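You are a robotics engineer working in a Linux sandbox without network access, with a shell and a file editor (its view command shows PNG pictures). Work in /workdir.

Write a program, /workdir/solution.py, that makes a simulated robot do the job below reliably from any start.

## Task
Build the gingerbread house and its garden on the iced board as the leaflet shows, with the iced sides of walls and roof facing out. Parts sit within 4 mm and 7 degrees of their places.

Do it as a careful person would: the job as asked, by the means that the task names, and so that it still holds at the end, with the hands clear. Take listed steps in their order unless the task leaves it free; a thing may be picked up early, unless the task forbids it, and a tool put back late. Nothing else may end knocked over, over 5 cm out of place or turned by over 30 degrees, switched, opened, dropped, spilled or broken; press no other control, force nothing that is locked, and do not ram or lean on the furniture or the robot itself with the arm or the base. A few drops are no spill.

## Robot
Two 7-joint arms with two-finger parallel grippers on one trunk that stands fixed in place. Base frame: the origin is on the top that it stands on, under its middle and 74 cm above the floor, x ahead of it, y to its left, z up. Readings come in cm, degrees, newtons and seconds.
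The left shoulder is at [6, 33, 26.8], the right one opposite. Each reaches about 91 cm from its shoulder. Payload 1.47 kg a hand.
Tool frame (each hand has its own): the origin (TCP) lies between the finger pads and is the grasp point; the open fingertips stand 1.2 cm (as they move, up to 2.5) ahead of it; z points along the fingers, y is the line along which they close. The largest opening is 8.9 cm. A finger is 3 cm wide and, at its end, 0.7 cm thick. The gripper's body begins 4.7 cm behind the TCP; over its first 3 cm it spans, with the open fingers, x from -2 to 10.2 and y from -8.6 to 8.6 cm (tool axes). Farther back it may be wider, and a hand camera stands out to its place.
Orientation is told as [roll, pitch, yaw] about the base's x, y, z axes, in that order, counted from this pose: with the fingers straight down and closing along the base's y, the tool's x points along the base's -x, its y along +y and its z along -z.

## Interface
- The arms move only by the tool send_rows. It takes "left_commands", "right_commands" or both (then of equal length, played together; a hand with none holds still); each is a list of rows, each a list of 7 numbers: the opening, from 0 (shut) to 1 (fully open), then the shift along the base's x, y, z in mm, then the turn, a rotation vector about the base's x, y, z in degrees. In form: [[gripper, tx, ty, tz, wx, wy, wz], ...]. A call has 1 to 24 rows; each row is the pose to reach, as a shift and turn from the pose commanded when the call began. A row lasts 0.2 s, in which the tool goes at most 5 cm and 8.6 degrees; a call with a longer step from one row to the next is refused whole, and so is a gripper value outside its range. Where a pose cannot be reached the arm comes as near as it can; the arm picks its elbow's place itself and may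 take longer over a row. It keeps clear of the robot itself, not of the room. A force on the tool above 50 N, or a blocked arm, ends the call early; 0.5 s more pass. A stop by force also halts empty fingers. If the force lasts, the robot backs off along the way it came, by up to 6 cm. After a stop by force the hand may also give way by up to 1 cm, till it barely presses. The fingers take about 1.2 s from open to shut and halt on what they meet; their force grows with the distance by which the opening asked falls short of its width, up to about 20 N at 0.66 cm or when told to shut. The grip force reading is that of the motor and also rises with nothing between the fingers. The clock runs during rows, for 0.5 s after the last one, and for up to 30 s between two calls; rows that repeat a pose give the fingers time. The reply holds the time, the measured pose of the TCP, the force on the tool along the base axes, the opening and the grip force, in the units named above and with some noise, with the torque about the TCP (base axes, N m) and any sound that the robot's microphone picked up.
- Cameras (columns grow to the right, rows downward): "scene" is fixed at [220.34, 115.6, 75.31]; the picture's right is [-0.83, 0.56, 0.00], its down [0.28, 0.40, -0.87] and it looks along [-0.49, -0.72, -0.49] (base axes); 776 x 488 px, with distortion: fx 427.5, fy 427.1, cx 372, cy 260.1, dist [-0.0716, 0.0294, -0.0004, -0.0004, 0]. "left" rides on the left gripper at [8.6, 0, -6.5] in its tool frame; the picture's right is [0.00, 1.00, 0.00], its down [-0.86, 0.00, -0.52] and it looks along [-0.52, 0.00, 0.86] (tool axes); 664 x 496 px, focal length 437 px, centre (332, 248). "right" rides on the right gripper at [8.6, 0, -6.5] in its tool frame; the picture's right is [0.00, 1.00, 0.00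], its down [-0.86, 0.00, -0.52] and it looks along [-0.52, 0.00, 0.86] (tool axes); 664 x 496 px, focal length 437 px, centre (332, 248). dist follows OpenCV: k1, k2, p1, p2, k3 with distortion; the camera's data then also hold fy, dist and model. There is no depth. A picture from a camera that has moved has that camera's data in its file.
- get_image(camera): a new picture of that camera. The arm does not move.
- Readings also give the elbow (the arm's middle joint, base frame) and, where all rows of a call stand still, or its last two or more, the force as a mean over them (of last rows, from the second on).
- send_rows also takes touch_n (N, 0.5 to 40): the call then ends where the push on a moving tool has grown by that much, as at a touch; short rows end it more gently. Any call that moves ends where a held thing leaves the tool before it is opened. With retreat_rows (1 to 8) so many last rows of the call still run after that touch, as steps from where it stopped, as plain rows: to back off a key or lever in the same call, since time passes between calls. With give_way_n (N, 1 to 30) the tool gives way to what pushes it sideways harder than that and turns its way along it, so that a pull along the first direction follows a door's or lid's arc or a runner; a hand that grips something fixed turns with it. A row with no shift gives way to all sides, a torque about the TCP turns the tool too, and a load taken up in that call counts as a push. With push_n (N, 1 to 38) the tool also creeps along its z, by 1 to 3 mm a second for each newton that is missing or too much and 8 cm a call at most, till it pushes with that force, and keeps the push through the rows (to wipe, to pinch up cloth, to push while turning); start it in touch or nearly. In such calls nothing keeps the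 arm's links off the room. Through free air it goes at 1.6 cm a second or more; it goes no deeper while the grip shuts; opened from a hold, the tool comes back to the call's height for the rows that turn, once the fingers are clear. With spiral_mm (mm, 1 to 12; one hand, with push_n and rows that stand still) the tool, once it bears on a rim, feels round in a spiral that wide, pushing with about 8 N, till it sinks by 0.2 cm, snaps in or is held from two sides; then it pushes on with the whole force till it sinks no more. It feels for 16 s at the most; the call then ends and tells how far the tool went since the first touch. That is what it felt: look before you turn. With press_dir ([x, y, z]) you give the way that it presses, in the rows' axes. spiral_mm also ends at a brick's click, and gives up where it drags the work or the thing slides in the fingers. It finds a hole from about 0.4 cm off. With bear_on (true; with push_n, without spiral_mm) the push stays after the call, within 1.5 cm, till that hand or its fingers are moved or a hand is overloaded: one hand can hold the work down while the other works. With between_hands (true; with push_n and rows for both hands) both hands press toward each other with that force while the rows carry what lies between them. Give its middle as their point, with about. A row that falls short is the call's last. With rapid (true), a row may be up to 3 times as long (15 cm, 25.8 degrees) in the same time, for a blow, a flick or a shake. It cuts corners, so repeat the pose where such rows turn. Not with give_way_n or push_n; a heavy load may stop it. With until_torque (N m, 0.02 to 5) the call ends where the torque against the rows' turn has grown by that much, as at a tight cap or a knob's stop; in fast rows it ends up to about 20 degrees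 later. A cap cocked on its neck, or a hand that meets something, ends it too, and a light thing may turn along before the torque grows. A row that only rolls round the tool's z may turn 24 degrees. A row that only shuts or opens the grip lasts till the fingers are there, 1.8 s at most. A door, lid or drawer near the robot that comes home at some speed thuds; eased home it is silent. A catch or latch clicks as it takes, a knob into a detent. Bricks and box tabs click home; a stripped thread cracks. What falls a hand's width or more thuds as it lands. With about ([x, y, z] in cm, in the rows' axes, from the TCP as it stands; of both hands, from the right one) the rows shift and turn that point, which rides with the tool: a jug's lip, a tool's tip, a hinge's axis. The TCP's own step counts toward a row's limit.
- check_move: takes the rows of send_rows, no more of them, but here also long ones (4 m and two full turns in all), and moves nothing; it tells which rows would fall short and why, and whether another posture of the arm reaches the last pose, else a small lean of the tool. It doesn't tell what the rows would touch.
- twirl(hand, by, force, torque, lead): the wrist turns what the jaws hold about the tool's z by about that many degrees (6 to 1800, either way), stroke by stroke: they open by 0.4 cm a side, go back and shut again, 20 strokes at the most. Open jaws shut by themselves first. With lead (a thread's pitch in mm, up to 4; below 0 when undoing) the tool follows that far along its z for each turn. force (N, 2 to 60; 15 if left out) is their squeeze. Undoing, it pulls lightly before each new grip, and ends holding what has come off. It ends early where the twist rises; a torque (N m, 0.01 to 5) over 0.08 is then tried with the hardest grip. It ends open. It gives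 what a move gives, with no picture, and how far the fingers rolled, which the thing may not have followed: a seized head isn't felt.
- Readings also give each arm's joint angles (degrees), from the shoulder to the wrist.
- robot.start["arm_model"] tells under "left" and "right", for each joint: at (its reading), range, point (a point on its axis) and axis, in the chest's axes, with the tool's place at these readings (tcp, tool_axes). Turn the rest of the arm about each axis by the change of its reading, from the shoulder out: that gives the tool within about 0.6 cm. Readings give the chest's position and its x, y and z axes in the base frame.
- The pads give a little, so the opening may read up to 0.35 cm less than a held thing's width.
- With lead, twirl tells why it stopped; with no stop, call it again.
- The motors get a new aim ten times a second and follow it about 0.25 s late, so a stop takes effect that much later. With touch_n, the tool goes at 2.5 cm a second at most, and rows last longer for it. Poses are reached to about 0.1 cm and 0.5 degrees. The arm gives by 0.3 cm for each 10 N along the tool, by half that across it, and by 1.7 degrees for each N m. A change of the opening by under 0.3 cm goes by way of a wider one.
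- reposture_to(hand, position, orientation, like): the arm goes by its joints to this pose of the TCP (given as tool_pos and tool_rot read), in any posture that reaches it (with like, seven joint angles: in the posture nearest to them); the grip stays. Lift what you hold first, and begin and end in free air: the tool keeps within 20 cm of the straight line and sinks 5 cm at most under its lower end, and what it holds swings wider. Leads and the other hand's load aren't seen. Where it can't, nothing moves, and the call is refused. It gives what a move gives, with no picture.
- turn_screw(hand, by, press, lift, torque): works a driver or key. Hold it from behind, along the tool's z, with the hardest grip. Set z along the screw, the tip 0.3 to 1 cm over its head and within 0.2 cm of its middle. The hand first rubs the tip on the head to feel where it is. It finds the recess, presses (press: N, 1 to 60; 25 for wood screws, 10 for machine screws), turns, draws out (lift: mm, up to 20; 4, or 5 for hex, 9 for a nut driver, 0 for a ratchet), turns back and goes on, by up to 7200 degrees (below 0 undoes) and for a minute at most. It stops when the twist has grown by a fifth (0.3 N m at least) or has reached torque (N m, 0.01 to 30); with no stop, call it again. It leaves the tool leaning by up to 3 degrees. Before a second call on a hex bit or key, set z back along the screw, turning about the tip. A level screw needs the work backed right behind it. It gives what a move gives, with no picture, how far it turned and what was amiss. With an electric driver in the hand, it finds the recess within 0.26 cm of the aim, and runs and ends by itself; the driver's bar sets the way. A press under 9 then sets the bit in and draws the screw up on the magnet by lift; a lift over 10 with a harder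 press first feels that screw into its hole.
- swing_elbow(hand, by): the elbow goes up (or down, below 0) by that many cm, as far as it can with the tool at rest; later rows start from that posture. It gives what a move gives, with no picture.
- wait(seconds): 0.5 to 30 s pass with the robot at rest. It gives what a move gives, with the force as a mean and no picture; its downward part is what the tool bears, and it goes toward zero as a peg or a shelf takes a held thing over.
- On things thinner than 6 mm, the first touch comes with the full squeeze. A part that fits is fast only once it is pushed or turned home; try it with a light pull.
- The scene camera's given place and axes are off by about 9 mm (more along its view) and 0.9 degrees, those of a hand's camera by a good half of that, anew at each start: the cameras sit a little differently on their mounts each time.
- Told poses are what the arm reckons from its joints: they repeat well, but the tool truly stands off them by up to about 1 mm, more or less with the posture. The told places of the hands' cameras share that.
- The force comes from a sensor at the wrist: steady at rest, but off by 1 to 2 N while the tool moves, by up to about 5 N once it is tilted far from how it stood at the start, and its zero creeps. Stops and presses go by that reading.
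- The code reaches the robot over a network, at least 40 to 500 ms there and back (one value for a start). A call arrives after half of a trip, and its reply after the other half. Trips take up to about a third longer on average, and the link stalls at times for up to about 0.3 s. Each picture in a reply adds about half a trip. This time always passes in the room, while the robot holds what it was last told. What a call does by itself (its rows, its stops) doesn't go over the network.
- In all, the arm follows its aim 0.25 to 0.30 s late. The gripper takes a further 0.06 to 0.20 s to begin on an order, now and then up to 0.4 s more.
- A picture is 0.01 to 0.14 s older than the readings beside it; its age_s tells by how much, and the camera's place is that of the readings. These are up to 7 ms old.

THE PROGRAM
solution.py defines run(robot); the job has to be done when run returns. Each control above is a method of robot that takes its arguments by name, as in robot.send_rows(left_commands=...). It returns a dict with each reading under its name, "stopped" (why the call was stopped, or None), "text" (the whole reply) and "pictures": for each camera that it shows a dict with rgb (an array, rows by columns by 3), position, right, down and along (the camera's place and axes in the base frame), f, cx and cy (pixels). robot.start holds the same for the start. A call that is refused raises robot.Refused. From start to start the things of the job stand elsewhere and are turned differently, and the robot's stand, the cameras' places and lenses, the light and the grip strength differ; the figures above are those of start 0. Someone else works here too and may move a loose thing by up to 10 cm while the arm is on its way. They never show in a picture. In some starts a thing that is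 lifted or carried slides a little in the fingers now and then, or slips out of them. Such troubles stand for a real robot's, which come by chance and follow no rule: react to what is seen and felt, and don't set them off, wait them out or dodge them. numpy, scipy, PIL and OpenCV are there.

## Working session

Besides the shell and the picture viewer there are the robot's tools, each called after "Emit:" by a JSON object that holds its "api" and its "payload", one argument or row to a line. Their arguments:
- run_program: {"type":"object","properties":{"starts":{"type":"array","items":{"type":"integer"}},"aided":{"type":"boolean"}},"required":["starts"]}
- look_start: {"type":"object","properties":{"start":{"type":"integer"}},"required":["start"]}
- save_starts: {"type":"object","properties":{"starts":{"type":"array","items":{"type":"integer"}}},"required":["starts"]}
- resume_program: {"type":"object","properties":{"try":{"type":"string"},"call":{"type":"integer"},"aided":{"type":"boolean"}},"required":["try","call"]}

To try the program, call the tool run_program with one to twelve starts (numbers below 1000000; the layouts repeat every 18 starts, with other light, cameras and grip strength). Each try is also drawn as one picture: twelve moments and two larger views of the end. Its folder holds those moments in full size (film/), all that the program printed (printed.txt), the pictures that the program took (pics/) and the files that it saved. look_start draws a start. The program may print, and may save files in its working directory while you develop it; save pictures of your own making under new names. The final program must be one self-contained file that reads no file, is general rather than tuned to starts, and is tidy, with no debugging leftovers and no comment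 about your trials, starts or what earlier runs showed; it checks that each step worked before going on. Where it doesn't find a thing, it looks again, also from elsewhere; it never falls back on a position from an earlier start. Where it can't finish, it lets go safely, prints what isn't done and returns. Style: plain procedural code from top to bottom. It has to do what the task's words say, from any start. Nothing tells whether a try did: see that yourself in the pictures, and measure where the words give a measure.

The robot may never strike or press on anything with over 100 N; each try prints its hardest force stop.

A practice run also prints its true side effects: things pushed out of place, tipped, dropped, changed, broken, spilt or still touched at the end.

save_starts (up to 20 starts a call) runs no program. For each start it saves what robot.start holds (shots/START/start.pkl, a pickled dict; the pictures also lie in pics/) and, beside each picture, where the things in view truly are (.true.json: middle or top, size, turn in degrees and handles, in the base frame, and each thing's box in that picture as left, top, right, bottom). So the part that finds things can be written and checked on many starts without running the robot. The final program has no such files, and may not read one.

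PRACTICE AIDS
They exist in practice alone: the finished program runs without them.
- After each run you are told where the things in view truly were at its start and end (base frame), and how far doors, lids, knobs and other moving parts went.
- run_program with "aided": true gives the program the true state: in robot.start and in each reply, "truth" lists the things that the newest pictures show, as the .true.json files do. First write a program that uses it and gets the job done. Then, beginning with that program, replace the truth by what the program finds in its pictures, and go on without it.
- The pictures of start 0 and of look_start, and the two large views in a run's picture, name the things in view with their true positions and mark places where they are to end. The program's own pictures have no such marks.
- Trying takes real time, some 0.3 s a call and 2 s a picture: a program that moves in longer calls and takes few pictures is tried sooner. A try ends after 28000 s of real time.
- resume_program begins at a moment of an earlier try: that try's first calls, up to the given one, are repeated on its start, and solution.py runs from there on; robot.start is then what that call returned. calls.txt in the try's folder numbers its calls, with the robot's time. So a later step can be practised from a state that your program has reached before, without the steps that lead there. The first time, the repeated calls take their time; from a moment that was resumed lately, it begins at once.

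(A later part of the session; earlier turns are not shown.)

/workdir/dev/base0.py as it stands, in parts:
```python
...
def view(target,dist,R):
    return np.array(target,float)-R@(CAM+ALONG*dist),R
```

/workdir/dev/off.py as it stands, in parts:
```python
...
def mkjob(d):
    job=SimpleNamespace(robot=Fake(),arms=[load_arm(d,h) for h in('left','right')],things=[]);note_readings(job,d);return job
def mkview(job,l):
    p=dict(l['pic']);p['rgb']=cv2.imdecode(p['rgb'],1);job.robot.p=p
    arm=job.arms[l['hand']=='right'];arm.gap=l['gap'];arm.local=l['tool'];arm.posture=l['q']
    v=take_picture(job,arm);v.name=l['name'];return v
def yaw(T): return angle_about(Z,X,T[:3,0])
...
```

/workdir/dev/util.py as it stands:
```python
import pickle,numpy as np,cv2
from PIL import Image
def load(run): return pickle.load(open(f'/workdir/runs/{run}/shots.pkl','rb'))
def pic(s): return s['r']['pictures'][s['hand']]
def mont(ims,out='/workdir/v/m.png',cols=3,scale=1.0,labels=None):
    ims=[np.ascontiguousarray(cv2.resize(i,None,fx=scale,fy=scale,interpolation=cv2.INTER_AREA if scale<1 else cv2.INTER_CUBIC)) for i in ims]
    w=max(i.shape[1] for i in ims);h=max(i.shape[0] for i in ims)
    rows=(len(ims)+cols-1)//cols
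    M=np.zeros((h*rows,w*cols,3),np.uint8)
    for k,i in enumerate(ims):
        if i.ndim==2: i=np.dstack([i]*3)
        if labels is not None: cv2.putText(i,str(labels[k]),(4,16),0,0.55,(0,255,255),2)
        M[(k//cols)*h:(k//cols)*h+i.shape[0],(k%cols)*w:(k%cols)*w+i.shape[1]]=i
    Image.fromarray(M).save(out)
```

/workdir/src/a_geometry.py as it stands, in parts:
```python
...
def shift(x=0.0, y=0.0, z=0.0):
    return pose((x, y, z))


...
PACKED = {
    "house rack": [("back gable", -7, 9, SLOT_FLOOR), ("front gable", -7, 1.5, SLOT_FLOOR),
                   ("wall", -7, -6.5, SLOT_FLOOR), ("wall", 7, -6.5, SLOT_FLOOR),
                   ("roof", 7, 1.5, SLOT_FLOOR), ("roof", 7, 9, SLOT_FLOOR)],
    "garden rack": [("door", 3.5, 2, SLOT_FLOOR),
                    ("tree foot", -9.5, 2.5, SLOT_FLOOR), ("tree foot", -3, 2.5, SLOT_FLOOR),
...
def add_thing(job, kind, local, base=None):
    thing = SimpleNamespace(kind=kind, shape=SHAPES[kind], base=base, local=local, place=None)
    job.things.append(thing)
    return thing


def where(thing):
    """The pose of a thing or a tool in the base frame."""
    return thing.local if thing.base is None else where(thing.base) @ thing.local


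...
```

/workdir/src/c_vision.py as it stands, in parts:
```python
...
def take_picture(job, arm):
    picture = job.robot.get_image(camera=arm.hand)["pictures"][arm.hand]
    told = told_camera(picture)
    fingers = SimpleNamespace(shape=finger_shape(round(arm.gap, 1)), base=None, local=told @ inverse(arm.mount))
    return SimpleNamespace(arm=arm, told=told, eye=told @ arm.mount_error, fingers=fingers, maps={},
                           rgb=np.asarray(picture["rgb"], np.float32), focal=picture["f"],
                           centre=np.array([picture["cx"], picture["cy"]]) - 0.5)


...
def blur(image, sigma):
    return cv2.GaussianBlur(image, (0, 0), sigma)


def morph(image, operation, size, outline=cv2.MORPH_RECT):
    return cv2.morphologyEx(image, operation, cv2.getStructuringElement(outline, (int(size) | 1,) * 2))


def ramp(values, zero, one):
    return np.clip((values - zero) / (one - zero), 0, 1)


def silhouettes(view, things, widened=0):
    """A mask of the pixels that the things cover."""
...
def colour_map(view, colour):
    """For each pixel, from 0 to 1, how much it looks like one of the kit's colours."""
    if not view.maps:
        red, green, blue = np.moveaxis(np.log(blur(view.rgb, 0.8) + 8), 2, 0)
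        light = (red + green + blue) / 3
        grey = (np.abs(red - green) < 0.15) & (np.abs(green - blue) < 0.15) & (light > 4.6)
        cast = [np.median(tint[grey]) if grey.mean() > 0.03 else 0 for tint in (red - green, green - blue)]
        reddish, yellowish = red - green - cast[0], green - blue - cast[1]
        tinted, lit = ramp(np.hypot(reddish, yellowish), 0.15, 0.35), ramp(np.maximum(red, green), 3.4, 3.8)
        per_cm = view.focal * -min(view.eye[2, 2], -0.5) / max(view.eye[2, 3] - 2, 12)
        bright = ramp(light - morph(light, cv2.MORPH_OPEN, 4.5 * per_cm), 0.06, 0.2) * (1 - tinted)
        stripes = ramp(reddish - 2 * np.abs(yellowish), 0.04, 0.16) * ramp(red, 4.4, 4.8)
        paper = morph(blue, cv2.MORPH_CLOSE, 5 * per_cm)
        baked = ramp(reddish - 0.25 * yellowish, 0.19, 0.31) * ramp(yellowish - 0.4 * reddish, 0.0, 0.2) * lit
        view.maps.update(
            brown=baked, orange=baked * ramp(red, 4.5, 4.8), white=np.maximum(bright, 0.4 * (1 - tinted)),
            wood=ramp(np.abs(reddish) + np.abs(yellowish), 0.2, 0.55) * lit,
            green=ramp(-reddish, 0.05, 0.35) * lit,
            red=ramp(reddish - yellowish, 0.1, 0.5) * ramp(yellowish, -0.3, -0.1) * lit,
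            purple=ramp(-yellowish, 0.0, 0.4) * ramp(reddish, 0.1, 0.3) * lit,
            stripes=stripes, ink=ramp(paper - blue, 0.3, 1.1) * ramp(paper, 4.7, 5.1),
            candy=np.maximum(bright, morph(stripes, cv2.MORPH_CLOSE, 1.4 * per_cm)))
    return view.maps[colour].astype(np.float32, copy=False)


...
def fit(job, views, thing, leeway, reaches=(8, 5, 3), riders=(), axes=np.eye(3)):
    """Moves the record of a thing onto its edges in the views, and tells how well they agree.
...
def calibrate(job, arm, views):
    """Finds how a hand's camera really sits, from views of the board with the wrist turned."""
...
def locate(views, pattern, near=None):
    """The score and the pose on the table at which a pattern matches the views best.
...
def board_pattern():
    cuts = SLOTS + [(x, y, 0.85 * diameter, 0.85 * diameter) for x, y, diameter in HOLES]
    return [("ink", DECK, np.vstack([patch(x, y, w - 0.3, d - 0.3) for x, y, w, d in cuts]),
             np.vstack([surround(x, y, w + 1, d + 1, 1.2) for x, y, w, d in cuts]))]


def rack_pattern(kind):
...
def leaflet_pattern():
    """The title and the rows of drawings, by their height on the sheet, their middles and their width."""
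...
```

View /workdir/v/m.png

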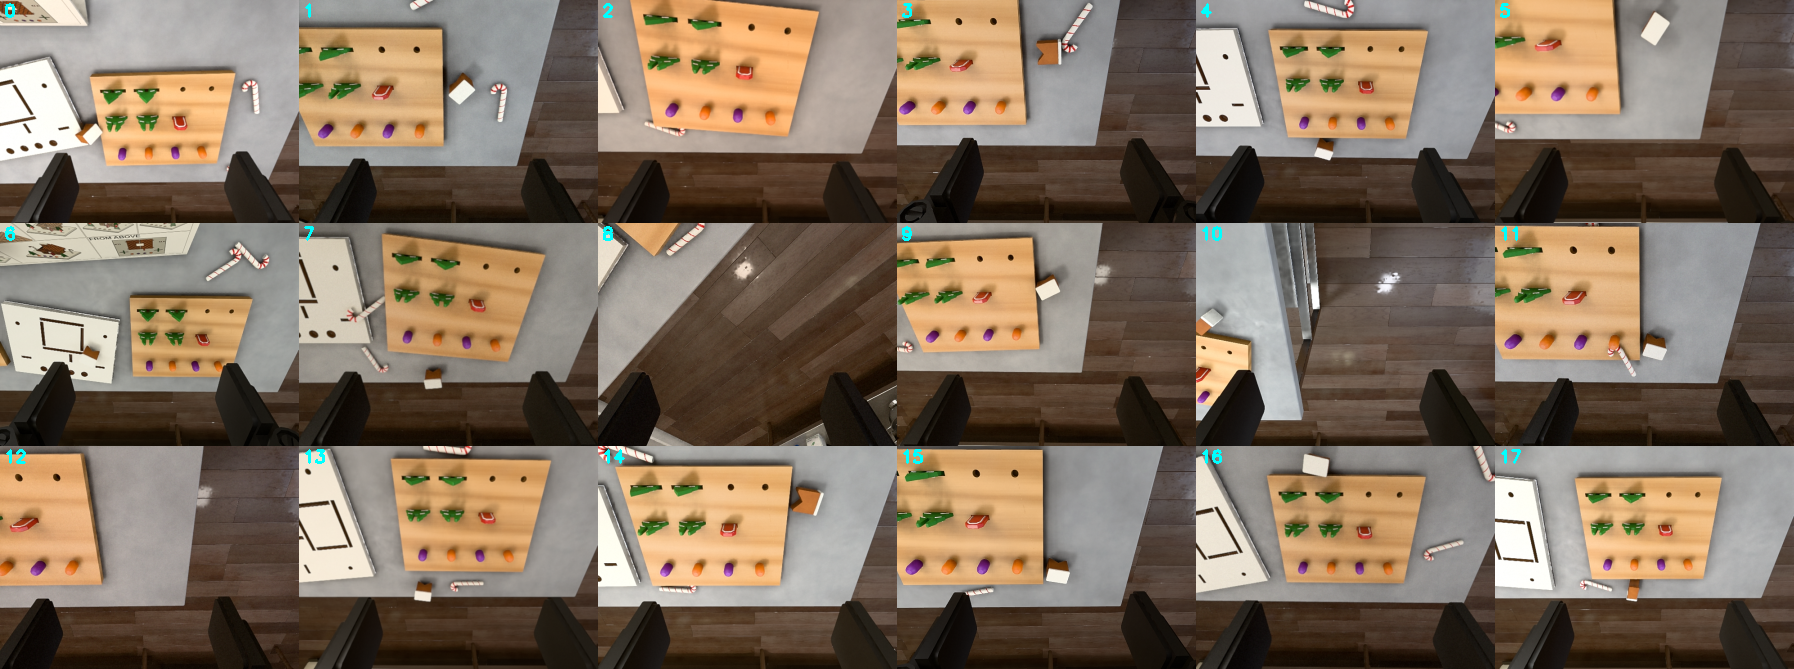

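```bash
cd /workdir && cat > dev/t5.py <<'E'
exec(open('dev/off.py').read())
def startview(n,h):
    d=pickle.load(open(f'shots/{n}/start.pkl','rb'));job=mkjob(d);job.robot.p=d['pictures'][h]
    return job,take_picture(job,job.arms[h=='right'])
ims=[]
for n,h in [(n,'left') for n in range(18) if n not in(8,10,12)]+[(n,'right') for n in (0,4,13)]:
    job,v=startview(n,h)
    ims.append((np.dstack([colour_map(v,c) for c in('brown','candy','stripes')])*255).astype(np.uint8))
mont(ims,cols=6,scale=.45)
E
python3 dev/t5.py
```

```text
(no output)
```

View /workdir/v/m.png

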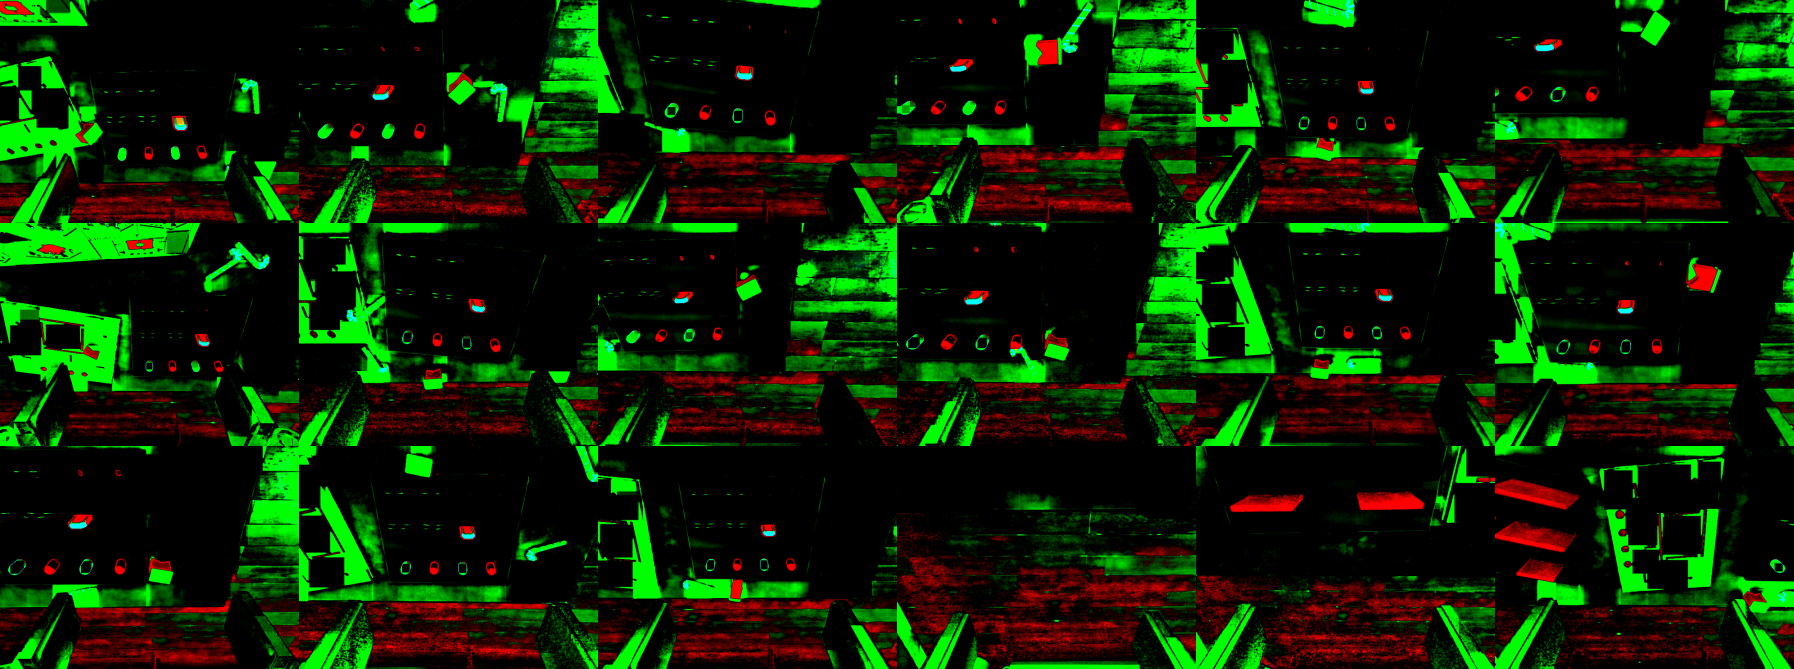

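```bash
cd /workdir && cat > dev/t6.py <<'E'
exec(open('dev/off.py').read())
A=np.full((600,600,3),255,np.uint8);B=A.copy();C=A.copy()
P=[]
for n in range(18):
    d=pickle.load(open(f'shots/{n}/start.pkl','rb'))
    for h in('left','right'):
        rgb=blur(d['pictures'][h]['rgb'].astype(np.float32),1.2)
        red,green,blue=np.moveaxis(np.log(rgb+8),2,0);light=(red+green+blue)/3
        grey=(np.abs(red-green)<.15)&(np.abs(green-blue)<.15)&(light>4.6)
        if grey.mean()<.05: continue
        flat=morph(light,cv2.MORPH_GRADIENT,5)<.12
        a=red-green-np.median((red-green)[grey]);b=green-blue-np.median((green-blue)[grey])
        P.append(np.c_[a[flat],b[flat],red[flat],rgb[flat]][::3])
P=np.vstack(P);np.random.shuffle(P)
def sc(I,x,y,xr,yr):
    u=((x-xr[0])/(xr[1]-xr[0])*599).astype(int).clip(0,599);v=(599-(y-yr[0])/(yr[1]-yr[0])*599).astype(int).clip(0,599);I[v,u]=P[:,3:]
    for t in np.arange(np.ceil(xr[0]*4)/4,xr[1],.25): cv2.putText(I,f'|{t:g}',(int((t-xr[0])/(xr[1]-xr[0])*599),595),0,.4,(0,0,0))
    for t in np.arange(np.ceil(yr[0]*4)/4,yr[1],.25): cv2.putText(I,f'_{t:g}',(0,int(599-(t-yr[0])/(yr[1]-yr[0])*599)),0,.4,(0,0,0))
sc(A,P[:,0],P[:,1],(-1,1.6),(-1.4,1.8));sc(B,P[:,0],P[:,2],(-1,1.6),(2.8,5.7));sc(C,P[:,1],P[:,2],(-1.4,1.8),(2.8,5.7))
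mont([A,B,C])
E
python3 dev/t6.py
```

```text
(no output)
```

View /workdir/v/m.png

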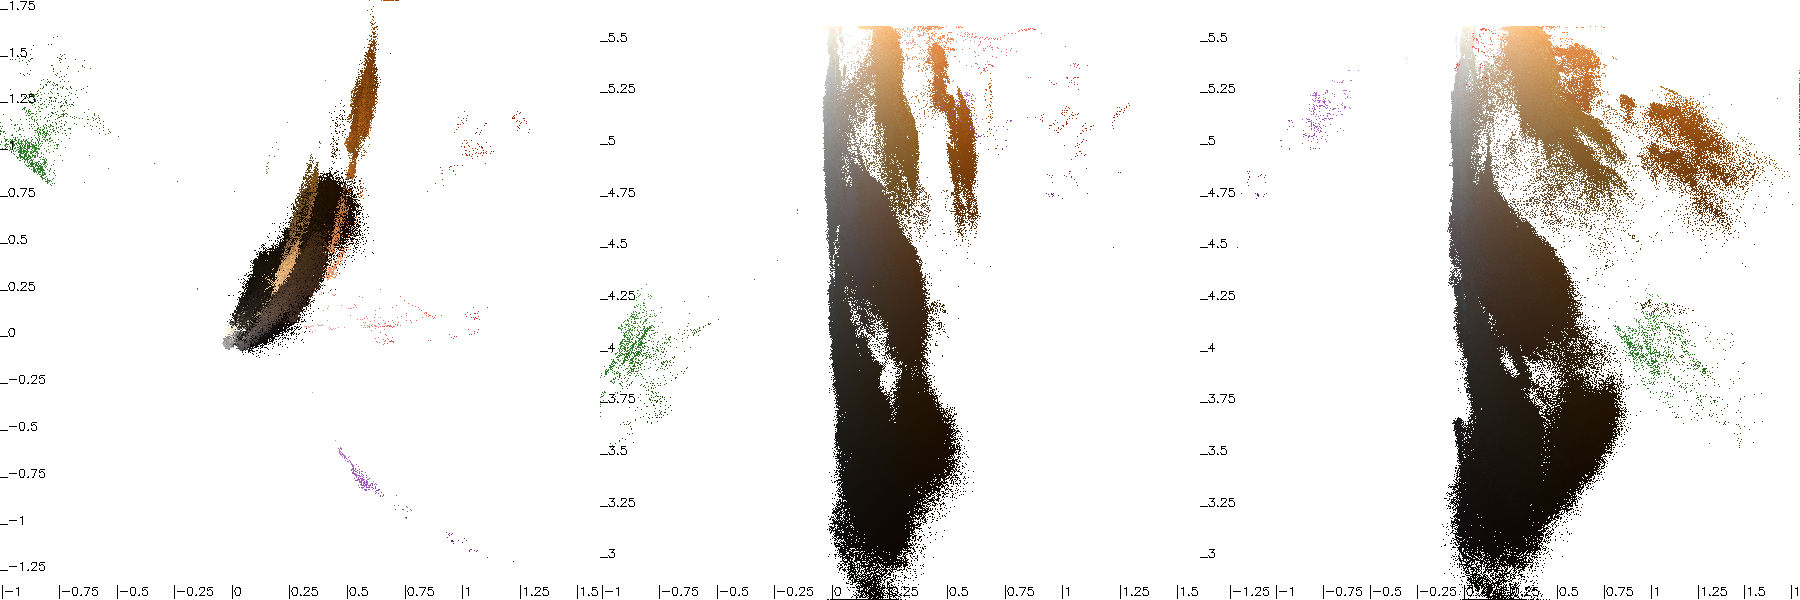

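```bash
cd /workdir && python3 - <<'E'
import re
s=open('src/c_vision.py').read()
a=s.index("        tinted, lit = ramp(np.hypot");b=s.index("    return view.maps[colour]")
s=s[:a]+'''        plain, lit = ramp(np.hypot(reddish, yellowish), 0.35, 0.15), ramp(np.maximum(red, green), 3.4, 3.8)
        per_cm = view.focal * -min(view.eye[2, 2], -0.5) / max(view.eye[2, 3] - 2, 12)
        bare = (grey & ~view.covered).astype(np.float32)
        window = (int(9 * per_cm),) * 2
        level = np.median(light[bare > 0]) if bare.mean() > 0.01 else 5.1
        table = (cv2.blur(np.minimum(light, level + 0.2) * bare, window) + 0.05 * level) / (cv2.blur(bare, window) + 0.05)
        bright = ramp(light - table, 0.08, 0.22) * plain
        stripes = ramp(reddish - 2 * np.abs(yellowish), 0.04, 0.16) * ramp(red, 4.6, 5.0)
        paper = morph(blue, cv2.MORPH_CLOSE, 5 * per_cm)
        baked = ramp(reddish + 0.17 * (red - 5), 0.33, 0.47) * ramp(yellowish - 0.4 * reddish, 0.0, 0.15)
        view.maps.update(
            brown=baked * ramp(reddish, 0.95, 0.75), orange=baked * ramp(red, 4.5, 4.8),
            white=np.maximum(bright, 0.4 * plain * ramp(light, 4.5, 4.8)),
            wood=ramp(np.abs(reddish) + np.abs(yellowish), 0.2, 0.55) * lit,
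            green=ramp(-reddish, 0.05, 0.35) * lit,
            red=ramp(reddish - 0.5 * np.abs(yellowish), 0.2, 0.4) * ramp(yellowish, -0.3, -0.1) * ramp(red, 3.9, 4.3),
            purple=ramp(-yellowish, 0.0, 0.4) * ramp(reddish, 0.1, 0.3) * lit,
            stripes=stripes, ink=ramp(paper - blue, 0.3, 1.1) * ramp(paper, 4.7, 5.1),
            candy=np.maximum(bright, morph(stripes, cv2.MORPH_CLOSE, 0.7 * per_cm)))
'''+s[b:]
s=s.replace('''    return SimpleNamespace(arm=arm, told=told, eye=told @ arm.mount_error, fingers=fingers, maps={},
                           rgb=np.asarray(picture["rgb"], np.float32), focal=picture["f"],
                           centre=np.array([picture["cx"], picture["cy"]]) - 0.5)
''','''    view = SimpleNamespace(arm=arm, told=told, eye=told @ arm.mount_error, fingers=fingers, maps={},
                           rgb=np.asarray(picture["rgb"], np.float32), focal=picture["f"],
                           centre=np.array([picture["cx"], picture["cy"]]) - 0.5)
    view.covered = silhouettes(view, job.things, 4)
    return view
''')
open('src/c_vision.py','w').write(s)
E
cat > dev/t7.py <<'E'
exec(open('dev/off.py').read())
out={}
for r in('005_start0','005_start8'):
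    D=pickle.load(open(f'runs/{r}/log.pkl','rb'));job=mkjob(D['start']);V=[mkview(job,l) for l in D['log']]
    sv=[v for v in V if v.name=='survey']
    job.board=add_thing(job,'board',locate(sv[1:2],board_pattern())[1])
    for arm in job.arms[::-1]: calibrate(job,arm,[v for v in V if v.arm is arm and v.name in('cal','survey')])
    for v in V: v.eye=v.told@v.arm.mount_error
    for k,p in(('leaflet',leaflet_pattern()),('house rack',rack_pattern('house rack')),('garden rack',rack_pattern('garden rack'))):
        sc,T=locate(sv,p);print(k,sc);th=add_thing(job,k,T)
        if k in PACKED:
            R=[add_thing(job,n,shift(x,y,z),th) for n,x,y,z in PACKED[k]]
            print(fit(job,sv,th,(1,1,.02,.01,.01,3),riders=R),where(R[0])[:3,3],yaw(th.local))
    V=[mkview(job,l) for l in D['log']];job.robot=None
    out[r]=(job,V)
pickle.dump(out,open('v/two.pkl','wb'))
ims=[]
for job,V in out.values():
    ims+=[(np.dstack([colour_map(v,c) for c in('brown','candy','stripes')])*255)[98:398,182:482].astype(np.uint8) for v in V if v.name not in('survey','cal')]
mont(ims,cols=6)
E
python3 dev/t7.py
```

```text
leaflet 0.44705668
house rack 0.61804503
0.9508896797153025 [ 35.18 -33.06   0.63] 85.73445243717144
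garden rack 0.8065964
0.8392415498763397 [44.15 40.51  0.65] 91.09782375923935
leaflet 0.43464732
house rack 0.727522
0.8783930510314875 [ 59.44 -38.88   0.67] 124.41434712500846
garden rack 0.7927058
0.9640503295386459 [17.96 17.38  0.61] 134.901247342597
```

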